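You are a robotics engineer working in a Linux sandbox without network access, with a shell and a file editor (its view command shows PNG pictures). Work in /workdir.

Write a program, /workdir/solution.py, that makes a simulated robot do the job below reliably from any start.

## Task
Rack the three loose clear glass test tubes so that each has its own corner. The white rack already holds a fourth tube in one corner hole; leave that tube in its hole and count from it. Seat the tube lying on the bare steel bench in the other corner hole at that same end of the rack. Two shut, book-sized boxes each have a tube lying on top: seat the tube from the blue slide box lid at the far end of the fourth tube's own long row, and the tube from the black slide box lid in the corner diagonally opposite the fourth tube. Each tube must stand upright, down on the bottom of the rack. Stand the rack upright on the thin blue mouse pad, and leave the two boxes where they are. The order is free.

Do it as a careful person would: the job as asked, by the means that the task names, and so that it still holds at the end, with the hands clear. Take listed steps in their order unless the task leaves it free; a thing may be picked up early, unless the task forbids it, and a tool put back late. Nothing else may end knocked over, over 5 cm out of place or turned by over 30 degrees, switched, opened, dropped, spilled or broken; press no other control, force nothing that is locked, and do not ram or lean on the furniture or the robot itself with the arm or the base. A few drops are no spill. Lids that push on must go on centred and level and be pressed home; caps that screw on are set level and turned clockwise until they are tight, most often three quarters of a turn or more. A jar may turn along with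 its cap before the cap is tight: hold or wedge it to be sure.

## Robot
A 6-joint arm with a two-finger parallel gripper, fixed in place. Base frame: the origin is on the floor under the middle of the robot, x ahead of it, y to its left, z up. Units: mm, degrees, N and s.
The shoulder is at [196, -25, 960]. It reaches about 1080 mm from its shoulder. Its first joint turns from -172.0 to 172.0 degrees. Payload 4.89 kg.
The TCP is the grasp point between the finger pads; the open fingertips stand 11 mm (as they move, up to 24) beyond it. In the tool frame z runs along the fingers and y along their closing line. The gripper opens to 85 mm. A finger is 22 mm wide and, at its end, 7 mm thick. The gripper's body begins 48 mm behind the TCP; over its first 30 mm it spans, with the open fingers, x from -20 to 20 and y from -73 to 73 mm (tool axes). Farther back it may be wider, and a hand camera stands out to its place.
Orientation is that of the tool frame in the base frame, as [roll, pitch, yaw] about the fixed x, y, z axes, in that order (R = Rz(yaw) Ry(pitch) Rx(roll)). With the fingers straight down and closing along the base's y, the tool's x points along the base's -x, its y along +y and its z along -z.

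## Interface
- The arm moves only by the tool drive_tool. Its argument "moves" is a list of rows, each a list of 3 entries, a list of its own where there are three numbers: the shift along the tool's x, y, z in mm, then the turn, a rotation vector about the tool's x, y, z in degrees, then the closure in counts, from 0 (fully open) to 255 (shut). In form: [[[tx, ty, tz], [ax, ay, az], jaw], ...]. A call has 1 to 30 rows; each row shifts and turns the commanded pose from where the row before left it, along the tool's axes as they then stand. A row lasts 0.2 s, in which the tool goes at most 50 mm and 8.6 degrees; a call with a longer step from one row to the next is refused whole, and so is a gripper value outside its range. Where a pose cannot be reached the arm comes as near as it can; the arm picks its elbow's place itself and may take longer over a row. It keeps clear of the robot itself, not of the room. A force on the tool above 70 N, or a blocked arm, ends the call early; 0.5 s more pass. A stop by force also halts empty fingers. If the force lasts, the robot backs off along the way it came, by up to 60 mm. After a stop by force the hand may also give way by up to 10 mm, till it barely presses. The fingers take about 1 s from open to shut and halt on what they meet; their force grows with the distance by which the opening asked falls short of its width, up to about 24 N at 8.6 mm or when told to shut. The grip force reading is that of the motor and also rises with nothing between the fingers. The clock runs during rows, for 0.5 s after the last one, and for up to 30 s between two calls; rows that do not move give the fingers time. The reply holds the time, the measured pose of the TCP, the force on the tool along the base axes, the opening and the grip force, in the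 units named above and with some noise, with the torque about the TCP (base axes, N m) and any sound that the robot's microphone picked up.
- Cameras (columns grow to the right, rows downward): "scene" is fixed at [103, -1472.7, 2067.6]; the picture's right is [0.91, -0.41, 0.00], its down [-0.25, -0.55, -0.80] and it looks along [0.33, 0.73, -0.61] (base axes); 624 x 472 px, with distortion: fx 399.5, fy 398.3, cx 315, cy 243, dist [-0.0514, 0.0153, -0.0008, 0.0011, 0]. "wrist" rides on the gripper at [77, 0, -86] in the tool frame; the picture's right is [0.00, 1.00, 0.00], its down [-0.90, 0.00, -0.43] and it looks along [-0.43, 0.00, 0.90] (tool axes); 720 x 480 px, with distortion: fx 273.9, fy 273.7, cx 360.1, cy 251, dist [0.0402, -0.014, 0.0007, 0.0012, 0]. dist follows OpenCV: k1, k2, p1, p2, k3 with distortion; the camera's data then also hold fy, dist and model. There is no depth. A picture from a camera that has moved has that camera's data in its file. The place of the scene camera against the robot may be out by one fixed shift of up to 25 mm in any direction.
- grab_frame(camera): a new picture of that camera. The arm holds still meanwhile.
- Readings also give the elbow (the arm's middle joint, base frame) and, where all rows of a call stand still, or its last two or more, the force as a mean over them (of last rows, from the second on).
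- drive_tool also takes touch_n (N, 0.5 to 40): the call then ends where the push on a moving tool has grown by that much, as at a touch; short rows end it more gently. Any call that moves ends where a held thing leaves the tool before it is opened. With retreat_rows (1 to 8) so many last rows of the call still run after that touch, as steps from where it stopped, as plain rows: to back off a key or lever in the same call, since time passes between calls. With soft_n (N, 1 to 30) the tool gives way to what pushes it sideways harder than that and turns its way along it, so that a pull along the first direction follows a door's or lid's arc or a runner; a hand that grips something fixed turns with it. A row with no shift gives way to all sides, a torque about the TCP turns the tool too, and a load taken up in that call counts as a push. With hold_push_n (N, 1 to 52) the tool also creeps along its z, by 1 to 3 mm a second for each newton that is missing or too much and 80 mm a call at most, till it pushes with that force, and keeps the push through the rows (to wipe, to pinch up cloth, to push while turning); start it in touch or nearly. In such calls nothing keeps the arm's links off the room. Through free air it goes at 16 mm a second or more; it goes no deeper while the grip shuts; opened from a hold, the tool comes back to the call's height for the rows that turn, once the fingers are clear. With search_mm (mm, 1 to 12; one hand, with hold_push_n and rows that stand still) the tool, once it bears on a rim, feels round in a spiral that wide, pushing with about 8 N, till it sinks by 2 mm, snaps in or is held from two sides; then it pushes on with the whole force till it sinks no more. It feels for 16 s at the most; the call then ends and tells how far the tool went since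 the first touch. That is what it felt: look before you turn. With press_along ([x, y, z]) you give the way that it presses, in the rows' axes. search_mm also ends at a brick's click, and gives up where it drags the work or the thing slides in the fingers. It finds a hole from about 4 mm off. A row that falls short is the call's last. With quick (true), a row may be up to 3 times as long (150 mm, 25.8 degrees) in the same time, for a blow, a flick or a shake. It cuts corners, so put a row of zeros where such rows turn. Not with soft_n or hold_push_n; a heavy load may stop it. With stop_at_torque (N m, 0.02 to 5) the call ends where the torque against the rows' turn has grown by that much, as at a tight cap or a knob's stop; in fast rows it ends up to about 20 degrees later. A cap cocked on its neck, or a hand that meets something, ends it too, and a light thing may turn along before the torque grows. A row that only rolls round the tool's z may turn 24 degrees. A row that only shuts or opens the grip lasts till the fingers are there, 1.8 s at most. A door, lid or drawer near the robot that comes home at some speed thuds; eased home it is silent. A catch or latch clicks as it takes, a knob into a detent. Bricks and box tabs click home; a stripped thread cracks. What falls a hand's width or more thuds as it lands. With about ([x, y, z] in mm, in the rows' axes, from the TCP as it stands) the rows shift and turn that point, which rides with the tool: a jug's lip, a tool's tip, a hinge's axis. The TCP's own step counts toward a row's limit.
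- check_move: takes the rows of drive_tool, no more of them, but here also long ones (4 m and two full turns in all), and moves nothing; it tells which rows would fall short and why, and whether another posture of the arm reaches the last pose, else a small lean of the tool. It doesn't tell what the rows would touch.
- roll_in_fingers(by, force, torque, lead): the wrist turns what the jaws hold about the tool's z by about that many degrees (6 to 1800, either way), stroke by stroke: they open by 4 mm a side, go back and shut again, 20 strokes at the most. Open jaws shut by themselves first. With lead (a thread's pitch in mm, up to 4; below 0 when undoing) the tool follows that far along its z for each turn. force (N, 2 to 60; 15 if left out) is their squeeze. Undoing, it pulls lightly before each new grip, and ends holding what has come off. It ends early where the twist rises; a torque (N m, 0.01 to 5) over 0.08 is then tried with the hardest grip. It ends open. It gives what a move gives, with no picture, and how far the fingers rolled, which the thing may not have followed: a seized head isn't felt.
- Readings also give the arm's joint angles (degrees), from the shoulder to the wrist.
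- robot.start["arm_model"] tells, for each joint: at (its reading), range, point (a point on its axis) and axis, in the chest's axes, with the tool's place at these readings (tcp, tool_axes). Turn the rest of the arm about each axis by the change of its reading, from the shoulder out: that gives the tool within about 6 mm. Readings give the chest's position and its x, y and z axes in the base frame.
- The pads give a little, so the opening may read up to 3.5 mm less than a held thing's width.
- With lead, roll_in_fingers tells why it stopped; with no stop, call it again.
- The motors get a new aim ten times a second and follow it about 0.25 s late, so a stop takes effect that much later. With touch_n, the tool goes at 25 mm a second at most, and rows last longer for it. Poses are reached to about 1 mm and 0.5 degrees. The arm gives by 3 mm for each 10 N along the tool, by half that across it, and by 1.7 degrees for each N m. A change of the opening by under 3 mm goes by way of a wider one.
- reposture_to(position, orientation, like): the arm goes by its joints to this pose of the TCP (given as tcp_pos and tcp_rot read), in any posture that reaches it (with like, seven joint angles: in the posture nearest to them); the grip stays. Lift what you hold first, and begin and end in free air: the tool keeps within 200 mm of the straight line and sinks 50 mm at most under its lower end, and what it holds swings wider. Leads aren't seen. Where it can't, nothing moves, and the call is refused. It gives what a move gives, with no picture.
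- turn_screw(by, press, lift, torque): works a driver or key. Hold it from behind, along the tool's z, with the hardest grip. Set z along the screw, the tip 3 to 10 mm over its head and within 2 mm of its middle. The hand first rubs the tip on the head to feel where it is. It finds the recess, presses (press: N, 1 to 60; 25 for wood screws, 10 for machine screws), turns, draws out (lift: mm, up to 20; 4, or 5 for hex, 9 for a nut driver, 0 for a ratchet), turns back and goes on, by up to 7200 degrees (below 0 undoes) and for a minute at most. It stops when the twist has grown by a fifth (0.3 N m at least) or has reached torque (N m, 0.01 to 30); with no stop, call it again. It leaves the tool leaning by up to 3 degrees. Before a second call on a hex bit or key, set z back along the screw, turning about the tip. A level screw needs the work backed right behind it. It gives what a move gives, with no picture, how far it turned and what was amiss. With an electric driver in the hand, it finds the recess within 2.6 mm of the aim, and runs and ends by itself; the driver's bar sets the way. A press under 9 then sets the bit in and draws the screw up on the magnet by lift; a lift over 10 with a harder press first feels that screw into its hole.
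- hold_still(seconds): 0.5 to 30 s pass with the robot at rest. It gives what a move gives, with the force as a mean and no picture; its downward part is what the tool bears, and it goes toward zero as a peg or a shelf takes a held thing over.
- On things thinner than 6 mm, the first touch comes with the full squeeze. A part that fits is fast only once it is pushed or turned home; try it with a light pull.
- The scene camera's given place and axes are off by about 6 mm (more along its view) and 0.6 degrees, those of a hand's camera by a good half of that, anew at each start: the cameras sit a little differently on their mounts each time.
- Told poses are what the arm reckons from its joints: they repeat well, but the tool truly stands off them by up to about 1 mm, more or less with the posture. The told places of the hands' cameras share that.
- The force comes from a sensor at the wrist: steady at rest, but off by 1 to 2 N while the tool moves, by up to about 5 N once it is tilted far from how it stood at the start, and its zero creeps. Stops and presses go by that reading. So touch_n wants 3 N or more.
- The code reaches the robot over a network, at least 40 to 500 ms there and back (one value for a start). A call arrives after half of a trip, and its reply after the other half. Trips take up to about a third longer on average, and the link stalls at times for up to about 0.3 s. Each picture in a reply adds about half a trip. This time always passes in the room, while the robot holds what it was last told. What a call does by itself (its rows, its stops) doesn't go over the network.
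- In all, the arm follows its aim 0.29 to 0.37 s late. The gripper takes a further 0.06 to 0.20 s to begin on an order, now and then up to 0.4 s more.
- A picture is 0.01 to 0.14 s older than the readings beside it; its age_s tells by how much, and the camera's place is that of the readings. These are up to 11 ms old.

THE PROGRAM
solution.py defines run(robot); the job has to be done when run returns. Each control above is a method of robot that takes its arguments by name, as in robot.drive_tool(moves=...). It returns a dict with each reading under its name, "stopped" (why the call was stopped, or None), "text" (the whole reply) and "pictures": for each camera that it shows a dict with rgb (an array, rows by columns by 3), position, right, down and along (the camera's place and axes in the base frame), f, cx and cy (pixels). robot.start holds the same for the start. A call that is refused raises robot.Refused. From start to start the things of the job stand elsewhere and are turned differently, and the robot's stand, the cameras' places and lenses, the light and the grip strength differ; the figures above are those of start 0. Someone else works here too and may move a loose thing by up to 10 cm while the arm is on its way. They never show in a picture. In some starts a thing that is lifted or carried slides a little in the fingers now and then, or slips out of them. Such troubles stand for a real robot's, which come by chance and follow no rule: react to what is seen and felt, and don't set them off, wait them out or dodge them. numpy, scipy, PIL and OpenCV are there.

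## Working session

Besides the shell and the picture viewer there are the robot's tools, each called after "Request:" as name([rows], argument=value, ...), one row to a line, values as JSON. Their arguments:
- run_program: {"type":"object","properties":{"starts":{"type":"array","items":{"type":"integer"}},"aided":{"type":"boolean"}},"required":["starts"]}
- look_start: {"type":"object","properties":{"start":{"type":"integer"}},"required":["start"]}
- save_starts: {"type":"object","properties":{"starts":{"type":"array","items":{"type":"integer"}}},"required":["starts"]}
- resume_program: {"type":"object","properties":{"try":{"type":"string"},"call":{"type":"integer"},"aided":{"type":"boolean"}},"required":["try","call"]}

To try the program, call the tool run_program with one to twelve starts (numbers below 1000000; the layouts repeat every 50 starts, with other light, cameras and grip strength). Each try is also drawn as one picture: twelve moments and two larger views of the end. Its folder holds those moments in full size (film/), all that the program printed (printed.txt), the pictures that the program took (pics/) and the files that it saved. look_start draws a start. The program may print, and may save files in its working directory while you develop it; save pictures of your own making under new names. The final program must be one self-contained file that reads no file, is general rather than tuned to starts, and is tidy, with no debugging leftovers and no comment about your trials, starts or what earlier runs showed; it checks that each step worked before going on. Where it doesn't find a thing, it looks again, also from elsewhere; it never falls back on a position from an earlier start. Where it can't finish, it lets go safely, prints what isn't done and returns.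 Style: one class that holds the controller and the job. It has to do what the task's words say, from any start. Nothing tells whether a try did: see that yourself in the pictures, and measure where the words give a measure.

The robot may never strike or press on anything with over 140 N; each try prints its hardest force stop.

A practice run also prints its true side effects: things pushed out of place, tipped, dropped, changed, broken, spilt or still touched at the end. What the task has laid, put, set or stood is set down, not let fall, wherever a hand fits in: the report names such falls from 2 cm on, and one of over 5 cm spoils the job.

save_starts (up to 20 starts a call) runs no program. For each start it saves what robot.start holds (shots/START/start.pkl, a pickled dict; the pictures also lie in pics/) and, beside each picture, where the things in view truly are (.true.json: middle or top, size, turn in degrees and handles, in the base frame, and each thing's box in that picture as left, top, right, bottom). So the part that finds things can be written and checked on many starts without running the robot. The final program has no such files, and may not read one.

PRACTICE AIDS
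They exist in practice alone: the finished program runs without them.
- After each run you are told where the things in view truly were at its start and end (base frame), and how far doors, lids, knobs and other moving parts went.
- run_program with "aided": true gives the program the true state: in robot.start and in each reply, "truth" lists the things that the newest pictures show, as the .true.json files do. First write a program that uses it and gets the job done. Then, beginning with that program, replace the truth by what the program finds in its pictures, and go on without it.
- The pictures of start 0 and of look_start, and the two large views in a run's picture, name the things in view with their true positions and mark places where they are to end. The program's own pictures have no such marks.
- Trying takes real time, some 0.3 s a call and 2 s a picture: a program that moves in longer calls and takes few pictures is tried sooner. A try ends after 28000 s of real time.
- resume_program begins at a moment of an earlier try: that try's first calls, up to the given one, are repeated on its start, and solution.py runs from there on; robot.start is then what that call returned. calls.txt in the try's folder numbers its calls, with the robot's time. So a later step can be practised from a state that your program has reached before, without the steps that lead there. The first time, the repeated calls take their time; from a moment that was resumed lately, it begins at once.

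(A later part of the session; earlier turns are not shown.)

```bash
cd /workdir; cut -c1-230 $(ls -d runs/*/ | tail -1)trace.txt | head -120
```

```text
> take_stock() t=0.0
  > survey() t=1.6
  < survey (view0,view1,view2,view3)
  note_rack((view0,view1,view2,view3),[ 496.3 -487.   850. ],520) -> {at=[ 423.7 -567.6  850. ] yaw=44.90 score=0.64}
  > calibrate((view0,view1,view2,view3)) t=29.2
    fit_mount((view4,view5,view6,view7,view8,view0,view1,view2,view3),{at=[ 666.3 -444.   850. ] yaw=49.50 score=0.71}) -> ([-0.41  0.87  2.8  -0.22 -0.2  -0.08],853.19,0.13)
    fit_mount((view4,view5,view6,view7,view8,view0,view1,view2,view3),{at=[ 666.3 -444.   850. ] yaw=49.50 score=0.71}) -> ([-0.4   0.85  2.79 -0.21 -0.2  -0.08],853.19,0.14)
  < calibrate (view4,view5,view6,view7,view8)
  spot_on_bench((view0,view1,view2,view3,view9,view10,view11,view12)) -> ({at=[ 596.7 -282.2  858.2] yaw=30.00 score=0.63},{at=[ 699.2 -220.4  858.2] yaw=32.00 score=0.21},{at=[ 491.8 -345.4  858.2] yaw=32.00 score=0.06},{at=[ 376
  > inspect_rack() t=86.2
    note_rack((view13),[ 423.7 -567.6  850.2],130) -> {at=[ 425.4 -566.2  850.2] yaw=44.90 score=0.98}
    standing_tubes((view13),{at=[ 425.4 -566.2  850.2] yaw=44.90 score=0.98},((-1,-1),(-1,1),(1,-1),(1,1))) -> [0.69 0.22 0.26 0.25]
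  < inspect_rack {(-1, -1):0.69,(-1, 1):0.22,(1, -1):0.26,(1, 1):0.25}
< take_stock None
> place_rack() t=117.8
  > move_rack() t=117.8
    grip(85.00) 85.20 p=[461.1, -604.8, 1067.0] F=[0.3, -0.6, -0.7] w=85.2
    note_rack((view14),[ 425.4 -566.2  850.2],130) -> {at=[ 425.2 -566.5  850.2] yaw=44.98 score=0.98}
    feel([ -0.  -0. -60.],4.00,5.00) False p=[425.1, -565.2, 910.4] F=[0.0, -0.3, 0.6] w=85.2
    grip(0) 67.20 p=[425.1, -565.3, 910.7] F=[0.3, 0.1, 0.5] w=67.2
    carry_level([ 650.8 -428.4  912.9],R(az45 t0)) -> True
    feel([ -0.   -0.  -34.3],2.50) False p=[650.3, -428.2, 921.5] F=[0.1, 0.0, -0.5] w=67.2
    STOP stopped in row 12: the force on the tool changed by as much as was asked; the commanded pose now lies on the row's line, as far along as the tool got call56 w=67.2 
    feel([ -0.  -0. -14.]) True p=[650.1, -428.7, 913.2] F=[-0.4, -0.9, 0.9] w=67.2
    grip(85.00) 85.20 p=[650.2, -428.7, 913.2] F=[-0.1, -0.2, 0.3] w=85.2
  < move_rack None
  > inspect_rack() t=156.0
    note_rack((view15),[ 650.8 -428.4  853.2],130) -> {at=[ 650.4 -430.1  853.2] yaw=404.41 score=0.98}
    standing_tubes((view15),{at=[ 650.4 -430.1  853.2] yaw=404.41 score=0.98},((-1,-1),(-1,1),(1,-1),(1,1))) -> [0.66 0.27 0.23 0.18]
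  < inspect_rack {(-1, -1):0.66,(-1, 1):0.27,(1, -1):0.23,(1, 1):0.18}
< place_rack True
> rack_tube(bench,(-1,1)) t=159.5
  grip(85.00) 85.20 p=[615.0, -465.0, 1070.0] F=[0.0, 0.1, 0.7] w=85.2
  > find_tube(bench) t=161.4
    > examine({at=[ 596.7 -282.2  858.2] yaw=30.00 score=0.63}) t=161.4
      fit_tube((view16,view17),{at=[ 596.7 -282.2  858.2] yaw=30.00 score=0.63},65) -> {at=[ 592.3 -283.7  858.2] yaw=30.28 score=0.61 ends=0.49 sure=0.25}
    < examine {at=[ 592.3 -283.7  858.2] yaw=30.28 score=0.61 ends=0.49 sure=0.25}
  < find_tube {at=[ 592.3 -283.7  858.2] yaw=30.28 score=0.61 ends=0.49 sure=0.25}
  > pick(bench,{at=[ 592.3 -283.7  858.2] yaw=30.28 score=0.61 ends=0.49 sure=0.25},([ 638.4 -256.8  878.1],R(az-150 t15))) t=170.2
    grip(34.00) 34.40 p=[618.6, -284.7, 929.9] F=[-0.2, -0.4, 1.0] w=34.4
    fit_tube((view18),{at=[ 592.3 -283.7  858.2] yaw=30.28 score=0.61 ends=0.49 sure=0.25},12) -> {at=[ 592.9 -284.   858.2] yaw=30.00 score=0.59 ends=0.40 sure=0.15}
    feel([ -0.  -0. -37.],4.00) False p=[638.5, -256.7, 885.3] F=[-0.5, -0.4, -0.7] w=34.4
    feel([-0.   -0.   -7.21]) False p=[638.2, -256.5, 878.1] F=[-0.6, 0.1, -0.9] w=34.4
    grip(0) 16.00 p=[638.4, -256.5, 877.4] F=[-0.2, -0.2, -0.7] w=16.0
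  < pick True
  > seat((-1,1)) t=197.3
    view19 call83 held err(tool) [ 1.33 -0.06 -0.08] tilt 40 yaw -46.0 want 40.2
    note_rack((view19),[ 650.4 -430.1  853.2],130) -> {at=[ 649.3 -430.2  853.2] yaw=404.63 score=0.80}
    view20 call88 held err(tool) [1.26 0.5  0.04] tilt 90 yaw 172.0 want 89.9
    feel([ -0.  -0. -14.],3.00) False p=[570.4, -457.6, 1062.4] F=[-2.6, -0.4, 3.0] w=16.0
    feel([ -0.  -0. -16.],1.00) False p=[570.4, -458.2, 1045.8] F=[-2.8, -0.6, 3.0] w=16.0
    feel([ -0.  -0. -53.],2.00) False p=[570.2, -458.2, 993.5] F=[-2.5, -0.6, 2.9] w=16.0
    STOP stopped in row 13: the force on the tool changed by as much as was asked; the commanded pose now lies on the row's line, as far along as the tool got call92 w=16.0 
    feel([ -0.  -0. -20.],0.70) True p=[569.8, -457.9, 986.3] F=[-2.2, -0.6, 4.0] w=16.0
    grip(28.00) 28.40 p=[570.1, -458.7, 987.1] F=[-2.3, 0.1, 2.7] w=28.4
  < seat True
  grip(85.00) 85.20 p=[531.1, -419.4, 1006.7] F=[-2.6, -0.8, 2.4] w=85.2
  > inspect_rack() t=237.6
    note_rack((view21),[ 649.3 -430.2  853.2],130) -> {at=[ 650.6 -429.9  853.2] yaw=404.74 score=0.97}
    standing_tubes((view21),{at=[ 650.6 -429.9  853.2] yaw=404.74 score=0.97},((-1,-1),(-1,1),(1,-1),(1,1))) -> [0.59 0.58 0.19 0.18]
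  < inspect_rack {(-1, -1):0.59,(-1, 1):0.58,(1, -1):0.19,(1, 1):0.18}
< rack_tube True
> rack_tube(blue,(1,-1)) t=245.7
  grip(85.00) 85.20 p=[636.5, -480.6, 1071.1] F=[0.2, -0.4, 0.3] w=85.2
  > find_tube(blue) t=247.6
    > examine({at=[ 838.8 -197.2  892.2] yaw=170.00 score=0.38}) t=247.6
      fit_tube((view22,view23),{at=[ 838.8 -197.2  892.2] yaw=170.00 score=0.38},65) -> {at=[ 853.3 -199.2  892.2] yaw=169.72 score=0.67 ends=0.49 sure=0.25}
    < examine {at=[ 853.3 -199.2  892.2] yaw=169.72 score=0.67 ends=0.49 sure=0.25}
  < find_tube {at=[ 853.3 -199.2  892.2] yaw=169.72 score=0.67 ends=0.49 sure=0.25}
  > pick(blue,{at=[ 853.3 -199.2  892.2] yaw=169.72 score=0.67 ends=0.49 sure=0.25},([ 800.8 -189.7  912.1],R(az-10 t15))) t=256.6
    grip(34.00) 34.00 p=[870.1, -246.9, 964.1] F=[-0.3, 0.1, 1.3] w=34.0
    fit_tube((view24),{at=[ 853.3 -199.2  892.2] yaw=169.72 score=0.67 ends=0.49 sure=0.25},12) -> {at=[ 851.4 -198.7  892.2] yaw=169.88 score=0.65 ends=0.47 sure=0.17}
    feel([ -0.  -0. -37.],4.00) False p=[800.3, -189.2, 919.4] F=[-0.4, 0.1, 1.7] w=34.0
    feel([-0.   -0.   -7.31]) False p=[800.4, -189.3, 912.2] F=[-0.4, 0.5, 1.9] w=34.0
    grip(0) 16.00 p=[800.2, -189.4, 911.4] F=[-0.2, 0.1, 1.5] w=16.0
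  < pick True
  > seat((1,-1)) t=280.2
    view25 call121 held err(tool) [-0.58 -0.7  -0.47] tilt 40 yaw -45.0 want 39.9
    note_rack((view25),[ 650.6 -429.9  853.2],130) -> {at=[ 650.3 -429.2  853.2] yaw=404.20 score=0.77}
    view26 call126 held err(tool) [-0.65 -0.2  -0.77] tilt 90 yaw 121.0 want 89.8
    feel([ -0.  -0. -14.],3.00) False p=[702.1, -374.4, 1064.1] F=[-2.6, -0.9, 3.1] w=16.0
    feel([ -0.  -0. -16.],1.00) False p=[701.1, -374.4, 1047.6] F=[-2.9, -0.6, 2.8] w=16.0
    feel([ -0.  -0. -53.],2.00) False p=[700.6, -374.4, 994.6] F=[-2.4, -0.4, 2.8] w=16.0
    STOP stopped in row 18: the force on the tool changed by as much as was asked; the commanded pose now lies on the row's line, as far along as the tool got call130 w=16.0 
    feel([ -0.  -0. -20.],0.70) True p=[701.5, -374.1, 984.6] F=[-2.3, -0.4, 3.6] w=16.0
    grip(28.00) 28.40 p=[701.4, -374.1, 985.7] F=[-2.6, -0.6, 2.4] w=28.4
  < seat True
  grip(85.00) 85.20 p=[663.3, -334.5, 1005.4] F=[-2.7, -1.1, 2.1] w=85.2
  > inspect_rack() t=323.5
    note_rack((view27),[ 650.3 -429.2  853.2],130) -> {at=[ 650.4 -430.1  853.2] yaw=404.88 score=0.94}
    standing_tubes((view27),{at=[ 650.4 -430.1  853.2] yaw=404.88 score=0.94},((-1,-1),(-1,1),(1,-1),(1,1))) -> [0.62 0.53 0.56 0.17]
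  < inspect_rack {(-1, -1):0.62,(-1, 1):0.53,(1, -1):0.56,(1, 1):0.17}
< rack_tube True
> rack_tube(black,(1,1)) t=331.6
  grip(85.00) 85.20 p=[635.0, -478.5, 1070.9] F=[0.2, -0.1, 0.1] w=85.2
  > find_tube(black) t=333.5
    > examine({at=[ 177.3 -731.   892.2] yaw=90.00 score=0.44}) t=333.5
      fit_tube((view28,view29),{at=[ 177.3 -731.   892.2] yaw=90.00 score=0.44},65) -> {at=[ 178.1 -736.   892.2] yaw=-90.28 score=0.69 ends=0.54 sure=0.23}
    < examine {at=[ 178.1 -736.   892.2] yaw=-90.28 score=0.69 ends=0.54 sure=0.23}
  < find_tube {at=[ 178.1 -736.   892.2] yaw=-90.28 score=0.69 ends=0.54 sure=0.23}
  > pick(black,{at=[ 178.1 -736.   892.2] yaw=-90.28 score=0.69 ends=0.54 sure=0.23},([ 177.9 -789.3  912.1],R(az90 t15))) t=344.9
    grip(34.00) 34.40 p=[126.8, -811.1, 964.1] F=[-0.6, 0.2, 1.4] w=34.4
    fit_tube((view30),{at=[ 178.1 -736.   892.2] yaw=-90.28 score=0.69 ends=0.54 sure=0.23},12) -> {at=[ 178.  -736.4  892.2] yaw=-90.16 score=0.73 ends=0.59 sure=0.24}
    feel([ -0.  -0. -37.],4.00) False p=[177.8, -789.9, 919.8] F=[0.2, 0.0, 0.0] w=34.4
    feel([-0.   -0.   -7.71]) False p=[177.7, -788.9, 912.4] F=[0.0, -0.4, 0.7] w=34.4
    grip(0) 16.00 p=[177.5, -789.0, 911.5] F=[-0.3, -0.4, 0.2] w=16.0
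  < pick True
  > seat((1,1)) t=369.2
    view31 call159 held err(tool) [ 2.02 -0.32  0.36] tilt 41 yaw -44.0 want 40.7
    note_rack((view31),[ 650.4 -430.1  853.2],130) -> {at=[ 650.2 -429.2  853.2] yaw=404.56 score=0.77}
    view32 call164 held err(tool) [1.91 0.12 0.27] tilt 90 yaw 50.0 want 89.8
    feel([ -0.  -0. -14.],3.00) False p=[679.8, -351.5, 1062.7] F=[-2.3, -0.8, 2.3] w=16.0
    feel([ -0.  -0. -16.],1.00) False p=[679.6, -351.5, 1045.9] F=[-2.7, -0.6, 2.5] w=16.0
    feel([ -0.  -0. -53.],2.00) False p=[679.6, -351.1, 993.0] F=[-2.3, -0.5, 2.6] w=16.0
    STOP stopped in row 13: the force on the tool changed by as much as was asked; the commanded pose now lies on the row's line, as far along as the tool got call168 w=16.0 
    feel([ -0.  -0. -20.],0.70) True p=[679.6, -351.2, 986.8] F=[-2.5, -0.5, 3.8] w=16.0
    grip(28.00) 28.40 p=[679.7, -350.8, 987.3] F=[-2.8, -0.3, 2.3] w=28.4
  < seat True
  grip(85.00) 85.20 p=[640.6, -311.7, 1007.0] F=[-2.6, -0.8, 2.4] w=85.2
  > inspect_rack() t=411.1
```

```bash
cd /workdir && ls && ls runs && wc -l src/* dev/* && cat src/00_head.py src/10_arm.py
```

```text
__pycache__
dev
pics
runs
shots
solution.py
src
start0
003_start2
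004_start2
005_start2
006_start0
006_start1
006_start3
006_start5
007_start10
007_start11
007_start12
007_start15
007_start17
007_start24
007_start3
007_start8
008_start2
      77 src/00_head.py
     217 src/10_arm.py
     124 src/20_cam.py
     137 src/30_slab.py
     184 src/32_tube.py
     186 src/40_look.py
     262 src/50_job.py
    8398 dev/a.png
    5122 dev/b.png
      61 dev/base.py
       4 dev/build.sh
      30 dev/cam.py
      64 dev/debug.py
      30 dev/ex1.py
      61 dev/ex2.py
    8705 dev/m_scene_0.png
   10327 dev/m_scene_12.png
   10127 dev/m_scene_18.png
   11331 dev/m_scene_24.png
    9403 dev/m_scene_6.png
    9815 dev/m_wrist_0.png
    9764 dev/m_wrist_12.png
    9896 dev/m_wrist_18.png
   10858 dev/m_wrist_24.png
    9439 dev/m_wrist_6.png
      10 dev/mont.py
      24 dev/off.py
      13 dev/sheet.py
      28 dev/t_tube.py
  114697 total
"""Stand the rack on the mouse pad, then seat the three loose test tubes in its free corners.

All lengths are mm and all angles degrees, in the robot's base frame unless a name says otherwise.
"""
from types import SimpleNamespace as Record

import cv2
import numpy as np
from scipy.optimize import least_squares, minimize
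from scipy.spatial.transform import Rotation

UP = np.array([0.0, 0.0, 1.0])
CAMERA = np.array([77.0, 0.0, -86.0])       # wrist camera, tool frame
OPEN = 85.0                                 # widest opening of the gripper

BENCH_HEIGHT = 850.0
PAD = (256.0, 214.0, 3.0)
BOX = (212.0, 167.0, 34.0)
RACK = (192.0, 68.0, 75.0)
RACK_FLOOR = 3.5                            # what a seated tube stands on, over the rack's foot
HOLES = np.array([(30.3 * i, 16.1 * j) for i in np.arange(-2.5, 3) for j in (-1, 1)])
HOLE_RADIUS = 9.25
TUBE_HALF = 75.0
TUBE_RADIUS = 8.0
CORNERS = [(-1, -1), (-1, 1), (1, -1), (1, 1)]

TUBE_OPENING = 34.0                         # the fingers' opening round a tube
FREE_STRIP = 260.0                          # behind this depth the bench holds other glassware,
TALL_STRIP = 420.0                          # and behind this one tall equipment


def heading(angle):
    """Level unit vector at this azimuth."""
    return np.array([np.cos(np.radians(angle)), np.sin(np.radians(angle)), 0.0])


def azimuth(vector):
    return np.degrees(np.arctan2(vector[1], vector[0]))


def wrap(angle):
    return (angle + 180.0) % 360.0 - 180.0


def level(point, z):
    """The point moved to height z."""
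    return np.array([point[0], point[1], z], float)


def yawed(angle):
    """Axes of a level frame that is turned by this angle."""
    return np.column_stack([heading(angle), heading(angle + 90), UP])


def hand(angle, tilt):
    """Tool axes with the camera side at this azimuth and the fingers tilted from plumb towards it."""
    cos, sin = np.cos(np.radians(tilt)), np.sin(np.radians(tilt))
    x, z = cos * heading(angle) + sin * UP, sin * heading(angle) - cos * UP
    return np.column_stack([x, np.cross(z, x), z])


def fingertip(opening):
    """How far the fingertips stand beyond the TCP at this opening."""
    return np.sqrt(57.15 ** 2 - (opening / 2 - 5.3) ** 2) - 32.7


def blur(image, sigma):
    return cv2.GaussianBlur(image, (0, 0), sigma)


def sample(image, where):
    """Values of an image at an array of (column, row) places; 0 outside it."""
    flat = where.reshape(-1, where.shape[-2], 2).astype(np.float32)
    values = cv2.remap(image, flat, None, cv2.INTER_LINEAR)
    return values.reshape(where.shape[:-1] + image.shape[2:])


class TubeRacker:
    """The controller and the job."""

    def __init__(self, robot):
        self.robot = robot
        self.state = robot.start
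        self.jaw = 0
        self.mount = np.zeros(6)        # shift and turn of the wrist camera on its mount
        self.bench = BENCH_HEIGHT
        self.edge = None                # the bench's front edge
        self.things = {}                # "pad", "blue", "black" and "rack", as last seen
        self.tubes = {}                 # the loose tubes "bench", "blue" and "black", as last seen
        self.fourth = None              # the corner that the fourth tube stands in
        self.filled = []                # all corners with a tube in them
        self.vacated = None             # where the rack stood before it was moved
        self.held = None                # what the fingers hold, in the tool frame

        model = robot.start["arm_model"]
        chest_axes = np.array(robot.start["chest axes"]).T
        self.moving = [i for i, (low, high) in enumerate(model["range"]) if high > low]
        self.limits = np.array(model["range"])[self.moving]
        self.pivots = np.array(model["point"])[self.moving] @ chest_axes.T + robot.start["chest position"]
        self.axles = np.array(model["axis"])[self.moving] @ chest_axes.T
        self.axles /= np.linalg.norm(self.axles, axis=1, keepdims=True)
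        self.start_joints, self.start_pose = self.joints(), self.pose()
        self.base = level(self.pivots[0], 0.0)

    # ------------------------------------------------------------------ the arm

    def pose(self):
        """Place and axes of the tool."""
        return (np.array(self.state["tcp_pos"], float),
                Rotation.from_euler("xyz", self.state["tcp_rot"], degrees=True).as_matrix())

    def joints(self):
        return np.array(self.state["joint angles"], float)[self.moving]

    def opening(self):
        return self.state["gripper_width"]

    def forward(self, joints):
        """The tool's place and axes, and each joint's pivot and axle, at these joint angles."""
        turn, shift, pivots, axles = np.eye(3), np.zeros(3), [], []
        for pivot, axle, angle in zip(self.pivots, self.axles, np.radians(joints - self.start_joints)):
            pivots.append(turn @ pivot + shift)
            axles.append(turn @ axle)
            own = cv2.Rodrigues(axle * angle)[0]
            shift, turn = shift + turn @ (pivot - own @ pivot), turn @ own
        return turn @ self.start_pose[0] + shift, turn @ self.start_pose[1], np.array(pivots), np.array(axles)

    def inverse(self, place, axes, spare_roll=0.0):
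        """Elbow-up joint angles for a pose, or None; the last joint may overrun by spare_roll."""
        joints = np.array([self.bearing(place) - 12, 20, 80, 100, 90, 0.0])
        for _ in range(50):
            at, now, pivots, axles = self.forward(joints)
            error = np.r_[(place - at) / 300, np.cross(now[:, 2], axes[:, 2])]
            if np.abs(error).max() < 2e-4:
                break
            swing = axles - np.outer(axles @ now[:, 2], now[:, 2])
            rate = np.hstack([np.cross(axles, at - pivots) / 300, swing])[:5].T
            step = np.linalg.solve(rate.T @ rate + 1e-3 * np.eye(5), rate.T @ error)
            joints[:5] += np.degrees(step * min(1.0, 0.4 / np.abs(step).max()))
        else:
            return None
        joints[5] = np.degrees(np.arctan2(np.cross(now[:, 0], axes[:, 0]) @ axles[5], now[:, 0] @ axes[:, 0]))
        room = np.minimum(joints - self.limits[:, 0], self.limits[:, 1] - joints)
        if now[:, 2] @ axes[:, 2] < 0 or not 15 < joints[4] < 165 or (room < [3, 3, 14, 3, 3, 1 - spare_roll]).any():
            return None
        return joints

    def bearing(self, place):
        """Azimuth of a place as seen from the arm's first joint."""
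        return azimuth(place - self.base)

    def drive(self, poses, pace=(40.0, 7.5), **options):
        """Take the tool through poses, at most pace (mm, degrees) a row. False if it was stopped."""
        place, axes = self.pose()
        rows = []
        for next_place, next_axes in poses:
            turn = Rotation.from_matrix(axes.T @ next_axes).as_rotvec()
            count = int(max(np.linalg.norm(next_place - place) / pace[0],
                            np.degrees(np.linalg.norm(turn)) / pace[1]) - 1e-6) + 1
            for _ in range(count):
                rows.append([(axes.T @ (next_place - place) / count).tolist(),
                             np.degrees(turn / count).tolist(), self.jaw])
                axes = axes @ Rotation.from_rotvec(turn / count).as_matrix()
            place = next_place
        rows += [[[0, 0, 0], [0, 0, 0], self.jaw]] * 2
        for first in range(0, len(rows), 30):
            self.state = self.robot.drive_tool(moves=rows[first:first + 30], **options)
            if self.state["stopped"]:
                return False
        return True

    def settle(self, place, axes):
        """Take out what is left of the way to a pose."""
        for _ in range(2):
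            at, now = self.pose()
            if np.linalg.norm(place - at) > 0.3 or Rotation.from_matrix(now.T @ axes).magnitude() > 0.003:
                self.drive([(place, axes)], (10.0, 3.0))

    def shift(self, by, step=20.0, **options):
        """Move straight, step mm a row. False if the move was stopped."""
        place, axes = self.pose()
        return self.drive([(place + by, axes)], (step, 7.5), **options)

    def feel(self, by, step=1.0, force=4.0):
        """Move straight until something is touched. True if it was."""
        return not self.shift(by, step, touch_n=force)

    def grip(self, opening):
        """Set the fingers to an opening (0 squeezes) and return the one they come to."""
        self.jaw = int(np.clip(round((OPEN - opening) * 255 / OPEN), 0, 255))
        self.state = self.robot.drive_tool(moves=[[[0, 0, 0], [0, 0, 0], self.jaw]])
        return self.opening()

    def holding(self):
        return self.held is not None and abs(self.opening() - self.held.width) < 5

    # ------------------------------------------------------------------ keeping clear

    def obstacles(self, crowd=True):
        """Blocks that the arm keeps clear of, by name; with crowd also the bench's crowded back."""
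        blocks = {name: thing for name, thing in self.things.items() if name != "pad"}
        for name, tube in self.tubes.items():
            blocks[name + " tube"] = Record(at=tube.at - TUBE_RADIUS * UP, yaw=tube.yaw, size=(152, 17, 17))
        if "rack" in self.things:
            for corner in self.filled or CORNERS:
                blocks[corner] = Record(at=self.hole(self.things["rack"], corner),
                                        yaw=self.things["rack"].yaw, size=(34, 34, 80))
        if self.edge is not None:
            front, inward, yaw = self.edge.at, self.edge.inward, self.edge.yaw
            blocks["bench"] = Record(at=front + 500 * inward - 40 * UP, yaw=yaw, size=(4000, 1000, 40))
            blocks["tall"] = Record(at=front + (TALL_STRIP + 500) * inward, yaw=yaw, size=(4000, 1000, 480))
            if crowd:
                blocks["crowd"] = Record(at=front + (FREE_STRIP + 500) * inward, yaw=yaw, size=(4000, 1000, 135))
        return blocks

    def body(self, joints, opening):
        """Spheres (x, y, z, radius) that stand for the forearm, the wrist, the hand and its load."""
        half, tip = opening / 2, fingertip(opening)
        parts = [(0, 0, -92, 38), (0, 0, -130, 42), (0, 0, -180, 44), (0, 0, -242, 52),
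                 (45, 0, -105, 22), (77, -12, -92, 22), (77, 12, -92, 22)]
        for side in (-1, 1):
            for x in (-1, 1):
                parts += [(7 * x, side * (half + 3.5), tip - 4, 4), (7 * x, side * (half + 4), tip - 14, 4.5),
                          (5 * x, side * (half + 7), tip - 28, 8), (6 * x, side * (half + 12), tip - 48, 13),
                          (4 * x, side * (46 + opening / 8), -62, 16)]
        parts = np.array(parts + (self.held.spheres if self.held else []), float)
        place, axes, pivots, _ = self.forward(joints)
        links = [pivots[4]] + [pivots[3] + share * (pivots[2] - pivots[3]) for share in (0, 0.2, 0.4)]
        return np.r_[np.c_[parts[:, :3] @ axes.T + place, parts[:, 3]], np.c_[links, [55.0] * 4]]

    @staticmethod
    def gap(spheres, blocks):
        """Least distance between any of the spheres and any of the blocks."""
        least = np.inf
        for block in blocks:
            half = np.array(block.size) / 2
            out = np.abs((spheres[:, :3] - block.at - half[2] * UP) @ yawed(block.yaw)) - half
            distance = np.linalg.norm(np.maximum(out, 0), axis=1) + np.minimum(out.max(1), 0)
            least = min(least, (distance - spheres[:, 3]).min())
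        return least

    def room_at(self, place, axes, opening=None, ignore=()):
        """Clearance of the arm at a pose; minus infinity where it cannot reach."""
        joints = self.inverse(place, axes)
        if joints is None:
            return -np.inf
        blocks = [block for name, block in self.obstacles(False).items() if name not in ignore]
        return self.gap(self.body(joints, self.opening() if opening is None else opening), blocks)

    def route(self, place, axes):
        """Joint angles along the clearest of a few ways to a pose, or None."""
        first, last = self.joints(), self.inverse(place, axes)
        if last is None:
            return None

        def above(joints, height, radius):
            at, now = self.forward(joints)[:2]
            out = min(np.linalg.norm((at - self.base)[:2]), radius)
            raised = self.inverse(self.base + out * heading(self.bearing(at))
                                  + max(at[2], self.bench + height) * UP, now, spare_roll=10)
            if raised is not None:
                raised[5] = np.clip(joints[5] + wrap(raised[5] - joints[5]), *(self.limits[5] + [2, -2]))
            return raised

        ways = [[]]
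        for height, radius in ((215, 900), (215, 760), (215, 680), (270, 680), (330, 640)):
            up, over = above(first, height, radius), above(last, height, radius)
            ways += [way for way in ([up], [over], [up, over]) if all(via is not None for via in way)]
        blocks = list(self.obstacles().values())
        best = (-np.inf, None)
        for way in ways:
            path = [first]
            for goal in way + [last]:
                travel = np.linalg.norm(self.forward(goal)[0] - self.forward(path[-1])[0])
                count = int(max(np.abs(goal - path[-1]).max() / 6, travel / 30)) + 1
                path += list(np.linspace(path[-1], goal, count + 1)[1:])
            spheres = np.array([self.body(joints, self.opening()) for joints in path])
            spare = np.inf
            for block in blocks:
                wanted = min(15, self.gap(spheres[0], [block]) - 2, self.gap(spheres[-1], [block]) - 2)
                spare = min(spare, self.gap(spheres.reshape(-1, 4), [block]) - wanted)
            if spare > best[0]:
                best = (spare, path[1:])
            if spare >= 0:
                break
        return best[1] if best[0] > -8 else None

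    def travel(self, place, axes):
        """Go to a pose through free air. False if there is no way or the arm was stopped."""
        path = self.route(place, axes)
        if path is None:
            return False
        return self.drive([self.forward(joints)[:2] for joints in path[:-1]] + [(place, axes)], (45.0, 8.4))
```

```bash
cd /workdir && cat src/20_cam.py src/30_slab.py
```

```text
    # ------------------------------------------------------------------ camera

    def make_view(self, picture, opening):
        """A wrist picture with its geometry and a mask of the pixels that the hand leaves free."""
        rgb = picture["rgb"].astype(np.float32)
        view = Record(
            rgb=rgb, grey=rgb @ np.float32([0.25, 0.55, 0.2]),
            told_eye=np.array(picture["position"], float),
            told_axes=np.array([picture["right"], picture["down"], picture["along"]], float),
            focal=np.array([picture["f"], picture.get("fy", picture["f"])]),
            centre=np.array([picture["cx"], picture["cy"]]),
            dist=np.array(picture.get("dist", np.zeros(5)), float))
        to_camera = np.array([[0, 1, 0], [-0.904, 0, -0.428], [-0.428, 0, 0.904]])
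        half, tip = opening / 2, fingertip(opening)
        parts = [[(x, y, z) for x in (-20, 31) for y in (-40, 40) for z in (-75, -60)]]
        for side in (-1, 1):
            parts.append([(x, side * y, z) for x in (-13, 13) for y in (half - 1.5, half + 13)
                          for z in (tip + 3, tip - 42)])
            parts.append([(x, side * y, z) for x in (-21, 21) for y, z in
                          ((half + 1, tip - 36), (half + 28, tip - 42), (76, -58), (76, -75), (6, -70))])
        hidden = np.zeros(rgb.shape[:2], np.uint8)
        for part in parts:
            seen = (np.array(part) - CAMERA) @ to_camera.T
            pixels = seen[:, :2] / seen[:, 2:] * view.focal + view.centre
            cv2.fillConvexPoly(hidden, cv2.convexHull(np.int32(pixels)), 1)
        hidden[[0, -1]] = hidden[:, [0, -1]] = 1
        view.free = 1 - cv2.dilate(hidden, np.ones((11, 11), np.uint8)).astype(np.float32)
        return view

    def camera(self, view, mount=None):
        """Place and axes of the camera, corrected for how it sits on its mount."""
        mount = self.mount if mount is None else mount
        turn = cv2.Rodrigues(np.radians(mount[3:6]))[0]
        return view.told_eye + mount[:3] @ view.told_axes, turn @ view.told_axes

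    def project(self, view, points):
        eye, axes = self.camera(view)
        seen = (points - eye) @ axes.T
        depth = np.maximum(seen[..., 2], 1e-3)
        x, y = np.clip(seen[..., 0] / depth, -9, 9), np.clip(seen[..., 1] / depth, -9, 9)
        r2 = np.minimum(x * x + y * y, 3.0)
        k1, k2, p1, p2, k3 = view.dist
        gain = 1 + r2 * (k1 + r2 * (k2 + r2 * k3))
        bent = np.stack([x * gain + 2 * p1 * x * y + p2 * (r2 + 2 * x * x),
                         y * gain + 2 * p2 * x * y + p1 * (r2 + 2 * y * y)], -1)
        return bent * view.focal + view.centre

    def meet_plane(self, view, pixels, z, mount=None):
        """Where the rays through these pixels meet the level plane at height z."""
        eye, axes = self.camera(view, mount)
        ideal = cv2.undistortPoints(((pixels - view.centre) / view.focal).reshape(-1, 1, 2),
                                    np.eye(3), view.dist)[:, 0]
        rays = np.c_[ideal, np.ones(len(ideal))] @ axes
        return eye + rays * ((z - eye[2]) / rays[:, 2:])

    @staticmethod
    def grid(centre, yaw, half_x, half_y, step):
        """Points of a level map; its columns run along yaw and its rows to the left of that."""
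        x = np.arange(-round(half_x / step), round(half_x / step) + 1) * step
        y = np.arange(-round(half_y / step), round(half_y / step) + 1) * step
        return centre + x[None, :, None] * heading(yaw) + y[:, None, None] * heading(yaw + 90)

    def flatten(self, view, points, colour=False):
        """The picture laid onto a map, and where on the map it is valid."""
        pixels = self.project(view, points).astype(np.float32)
        image = cv2.remap(view.rgb if colour else view.grey, pixels, None, cv2.INTER_CUBIC,
                          borderMode=cv2.BORDER_REPLICATE)
        return image, cv2.remap(view.free, pixels, None, cv2.INTER_NEAREST)

    def fit_mount(self, views, pad):
        """Fit the camera's mount and the pad's height to its print, seen from several sides.

        Returns the six mount corrections, the height, and the rms misfit (None without a fit).
        """
        step, patch, reach = 0.6, 18, 24
        points = self.grid(level(pad.at, self.bench + PAD[2]), pad.yaw, 160, 140, step)
        maps = [self.flatten(view, points) for view in views]
        maps = [(blur(image, 1.2), valid) for image, valid in maps]
        first, valid = maps[0]
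        inside = cv2.erode(valid, np.ones((2 * patch + 1,) * 2)) * self.covers(pad, points, -12)
        corners = cv2.goodFeaturesToTrack(first, 80, 0.02, 16, mask=np.uint8(inside), blockSize=9)
        if corners is None:
            return None
        pixels = np.full((len(views), len(corners), 2), np.nan)
        for n, (col, row) in enumerate(np.int32(corners[:, 0])):
            template = first[row - patch:row + patch + 1, col - patch:col + patch + 1]
            size = patch + reach
            for k, (image, valid) in enumerate(maps):
                window = image[max(row - size, 0):row + size + 1, max(col - size, 0):col + size + 1]
                if window.shape != (2 * size + 1,) * 2:
                    continue
                match = cv2.matchTemplate(window, template, cv2.TM_CCOEFF_NORMED)
                r, c = np.unravel_index(match.argmax(), match.shape)
                place = np.array([col + c - reach, row + r - reach])
                free = valid[place[1] - patch:place[1] + patch, place[0] - patch:place[0] + patch]
                if match[r, c] < 0.85 or min(r, c) == 0 or max(r, c) == 2 * reach or not free.all():
                    continue
                fine = [(a - b) / (2 * (a + b) - 4 * match[r, c] - 1e-6) for a, b in
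                        (match[r, [c - 1, c + 1]], match[[r - 1, r + 1], c])]
                point = points[0, 0] + yawed(pad.yaw)[:, :2] @ (place + fine) * step
                pixels[k, n] = self.project(views[k], point)
        found = ~np.isnan(pixels[..., 0])
        shared = found.sum(0) >= 3
        pixels, found = pixels[:, shared], found[:, shared]
        if shared.sum() < 8 or (found.sum(1) >= 4).sum() < 4:
            return None
        pixels[~found] = views[0].centre

        def misfit(guess):
            hits = np.array([self.meet_plane(view, where, guess[6], guess)[:, :2]
                             for view, where in zip(views, pixels)])
            middle = (hits * found[..., None]).sum(0) / found.sum(0)[:, None]
            prior = (guess - np.r_[np.zeros(6), BENCH_HEIGHT + PAD[2]]) * [0.2, 0.2, 0.2, 2, 2, 2, 1]
            return np.r_[(hits - middle)[found].ravel(), prior]

        fit = least_squares(misfit, np.r_[self.mount, self.bench + PAD[2]], loss="soft_l1", f_scale=0.6)
        return fit.x[:6], fit.x[6], 1.5 * np.median(np.abs(fit.fun[:-7]))

    @staticmethod
    def covers(thing, points, margin=0.0):
        """Which points lie over the thing's footprint, grown by the margin."""
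        local = np.abs((points - thing.at) @ yawed(thing.yaw))
        return (local[..., 0] < thing.size[0] / 2 + margin) & (local[..., 1] < thing.size[1] / 2 + margin)

    # ------------------------------------------------------------------ seeing the opaque things

    def fuse(self, views, points, feature, colour=False):
        """Mean over the views of a feature of the flattened pictures; 0 where none sees the map."""
        total, count = 0.0, 0.0
        for view in views:
            image, valid = self.flatten(view, points, colour)
            total, count = total + feature(view, image) * valid, count + valid
        return np.float32(total / np.maximum(count, 1))

    @staticmethod
    def best_match(feature, points, kernel, angles, allowed):
        """Place, angle and score at which a turned kernel(x, y) matches a feature map best."""
        step = np.linalg.norm(points[0, 1] - points[0, 0])
        offsets = np.arange(-int(185 / step), int(185 / step) + 1) * step
        x, y = np.meshgrid(offsets, offsets)
        best = (None, 0.0, -np.inf)
        for angle in angles:
            cos, sin, _ = heading(angle)
            weights = np.float32(kernel(x * cos + y * sin, y * cos - x * sin))
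            score = np.where(allowed, cv2.filter2D(feature, -1, weights, borderType=cv2.BORDER_CONSTANT), -9)
            cell = np.unravel_index(score.argmax(), score.shape)
            if score[cell] > best[2]:
                best = (points[cell], float(angle), float(score[cell]))
        return best

    def find_slab(self, views, kind, centre, radius):
        """The pad or a box, by its colour and outline, within a radius of a place; or None."""
        size = PAD if kind == "pad" else BOX

        def likeness(view, image):
            red, green, blue = np.moveaxis(np.maximum(blur(image, 1.0), 1.0), -1, 0)
            white = np.percentile(view.grey[::4, ::4], 92)
            if kind == "pad":
                alike = (red < 0.1 * blue) & (blue > 0.3 * white)
            elif kind == "blue":
                alike = (red > 0.1 * blue) & (red < 0.6 * blue) & (green > 1.12 * red)
            else:
                alike = (np.abs(red - blue) < 0.3 * green) & (green > 0.13 * white) & (green < 0.5 * white)
            return 2.0 * alike - 1.0

        def kernel(x, y):
            outside = np.maximum(np.abs(x) - size[0] / 2, np.abs(y) - size[1] / 2)
            inner, ring = (outside < 0) & (outside > -45), (outside >= 0) & (outside < 18)
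            return 0.6 * inner / inner.sum() - 0.4 * ring / ring.sum()

        angles = np.arange(0, 180, 6.0)
        for step in (6.0, 2.0):
            points = self.grid(level(centre, self.bench + size[2]), 0, radius + 180, radius + 180, step)
            allowed = (np.linalg.norm((points - centre)[..., :2], axis=-1) <= radius) & (
                np.linalg.norm((points - self.base)[..., :2], axis=-1) < 1020)
            centre, yaw, score = self.best_match(self.fuse(views, points, likeness, True), points,
                                                 kernel, angles, allowed)
            radius, angles = 14.0, yaw + np.arange(-6, 6.1, 1.5)
        if score < 0.5:
            return None
        return Record(at=level(centre, self.bench), yaw=yaw, size=size, score=score)

    def find_edge(self, views, things):
        """The bench's front edge: the longest straight step between the robot and these things."""
        middle = level(np.mean([thing.at for thing in things], 0), self.bench)
        step, best = 3.0, (-1.0, None, None)

        def rise(_, image):
            return np.minimum(np.abs(cv2.Sobel(image, cv2.CV_32F, 0, 1, scale=0.125)), 6.0)

        ends = [thing.at for thing in things]
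        along = azimuth(max((a - b for a in ends for b in ends), key=np.linalg.norm))
        if heading(along + 90) @ (middle - self.base) < 0:
            along += 180
        for yaw in along + np.arange(-16, 16.1, 0.5):
            points = self.grid(middle - 230 * heading(yaw + 90), yaw, 450, 170, step)
            nearest = min(thing.at @ heading(yaw + 90) - self.extent(thing, yaw + 90) for thing in things)
            score = self.fuse(views, points, rise).mean(1)
            score = (score - cv2.blur(score[:, None], (1, 15))[:, 0]) * (
                points[:, 0] @ heading(yaw + 90) < nearest + 25)
            if score.max() > best[0]:
                best = (score.max(), points[score.argmax(), points.shape[1] // 2], yaw)
        return Record(at=best[1], yaw=best[2], inward=heading(best[2] + 90), score=best[0])

    @staticmethod
    def extent(thing, angle):
        """Half the width of a thing's footprint along an azimuth."""
        return np.abs(heading(angle - thing.yaw)[:2]) @ thing.size[:2] / 2

    @staticmethod
    def slopes(image, sigma, softness):
        """Gradient of an image, levelled off so that faint edges count nearly as much as strong ones."""
        smooth = blur(image, sigma)
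        gradient = np.dstack([cv2.Sobel(smooth, cv2.CV_32F, 1, 0), cv2.Sobel(smooth, cv2.CV_32F, 0, 1)]) / 8
        return gradient / np.sqrt((gradient ** 2).sum(-1, keepdims=True) + softness ** 2)

    def find_rack(self, views, centre, radius, foot):
        """The rack standing at height foot, by the pattern of dark holes in its top; or None."""
        step = 1.5
        points = self.grid(level(centre, foot + RACK[2]), 0, radius + 110, radius + 110, step)
        x, y = np.meshgrid(*[np.arange(-9, 10) * step] * 2)
        ring = np.exp(-((np.hypot(x, y) - HOLE_RADIUS) / 1.5) ** 2)
        ring = np.float32([x, y] / np.maximum(np.hypot(x, y), 1) * ring / ring.sum())

        def holes(_, image):
            slope = self.slopes(image, 0.7, 2.0)
            return cv2.filter2D(slope[..., 0], -1, ring[0]) + cv2.filter2D(slope[..., 1], -1, ring[1])

        feature = blur(np.maximum(self.fuse(views, points, holes), 0), 1.0)
        margin, best = int(84 / step), (-1.0, None, None)
        rows, cols = feature.shape
        for yaw in np.arange(0, 180, 2.0):
            shifts = np.int32(np.round(HOLES @ yawed(yaw)[:2, :2].T / step)) + margin
            score = sum(feature[r:r + rows - 2 * margin, c:c + cols - 2 * margin] for c, r in shifts) / 12
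            row, col = np.unravel_index(score.argmax(), score.shape)
            if score[row, col] > best[0]:
                best = (score[row, col], points[row + margin, col + margin], yaw)
        if best[0] < 0.35:
            return None
        rack = self.fit_rack(views, Record(at=level(best[1], foot), yaw=best[2], size=RACK))
        return rack if rack.score > 0.35 else None

    def fit_rack(self, views, rack):
        """Refine a rack's place on the rims of its holes."""
        step = 0.5
        points = self.grid(rack.at + RACK[2] * UP, rack.yaw, 105, 45, step)
        slope = sum(self.slopes(image, 1.5, 2.5) * valid[..., None] for image, valid in
                    (self.flatten(view, points) for view in views)) / len(views)
        normals = np.array([heading(a)[:2] for a in range(0, 360, 10)])
        middle = (np.array(points.shape[1::-1]) - 1) / 2

        def rims(pose):
            centres = HOLES @ yawed(pose[2])[:2, :2].T + pose[:2]
            return (sample(slope, (centres[:, None] + HOLE_RADIUS * normals) / step + middle) * normals).sum(-1)

        fit = minimize(lambda pose: -rims(pose).mean(), np.zeros(3), method="Nelder-Mead",
                       options={"initial_simplex": np.r_[np.zeros((1, 3)), np.eye(3)], "xatol": 0.03})
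        rack.at = rack.at + yawed(rack.yaw)[:, :2] @ fit.x[:2]
        rack.yaw, rack.score = rack.yaw + fit.x[2], -fit.fun
        return rack
```

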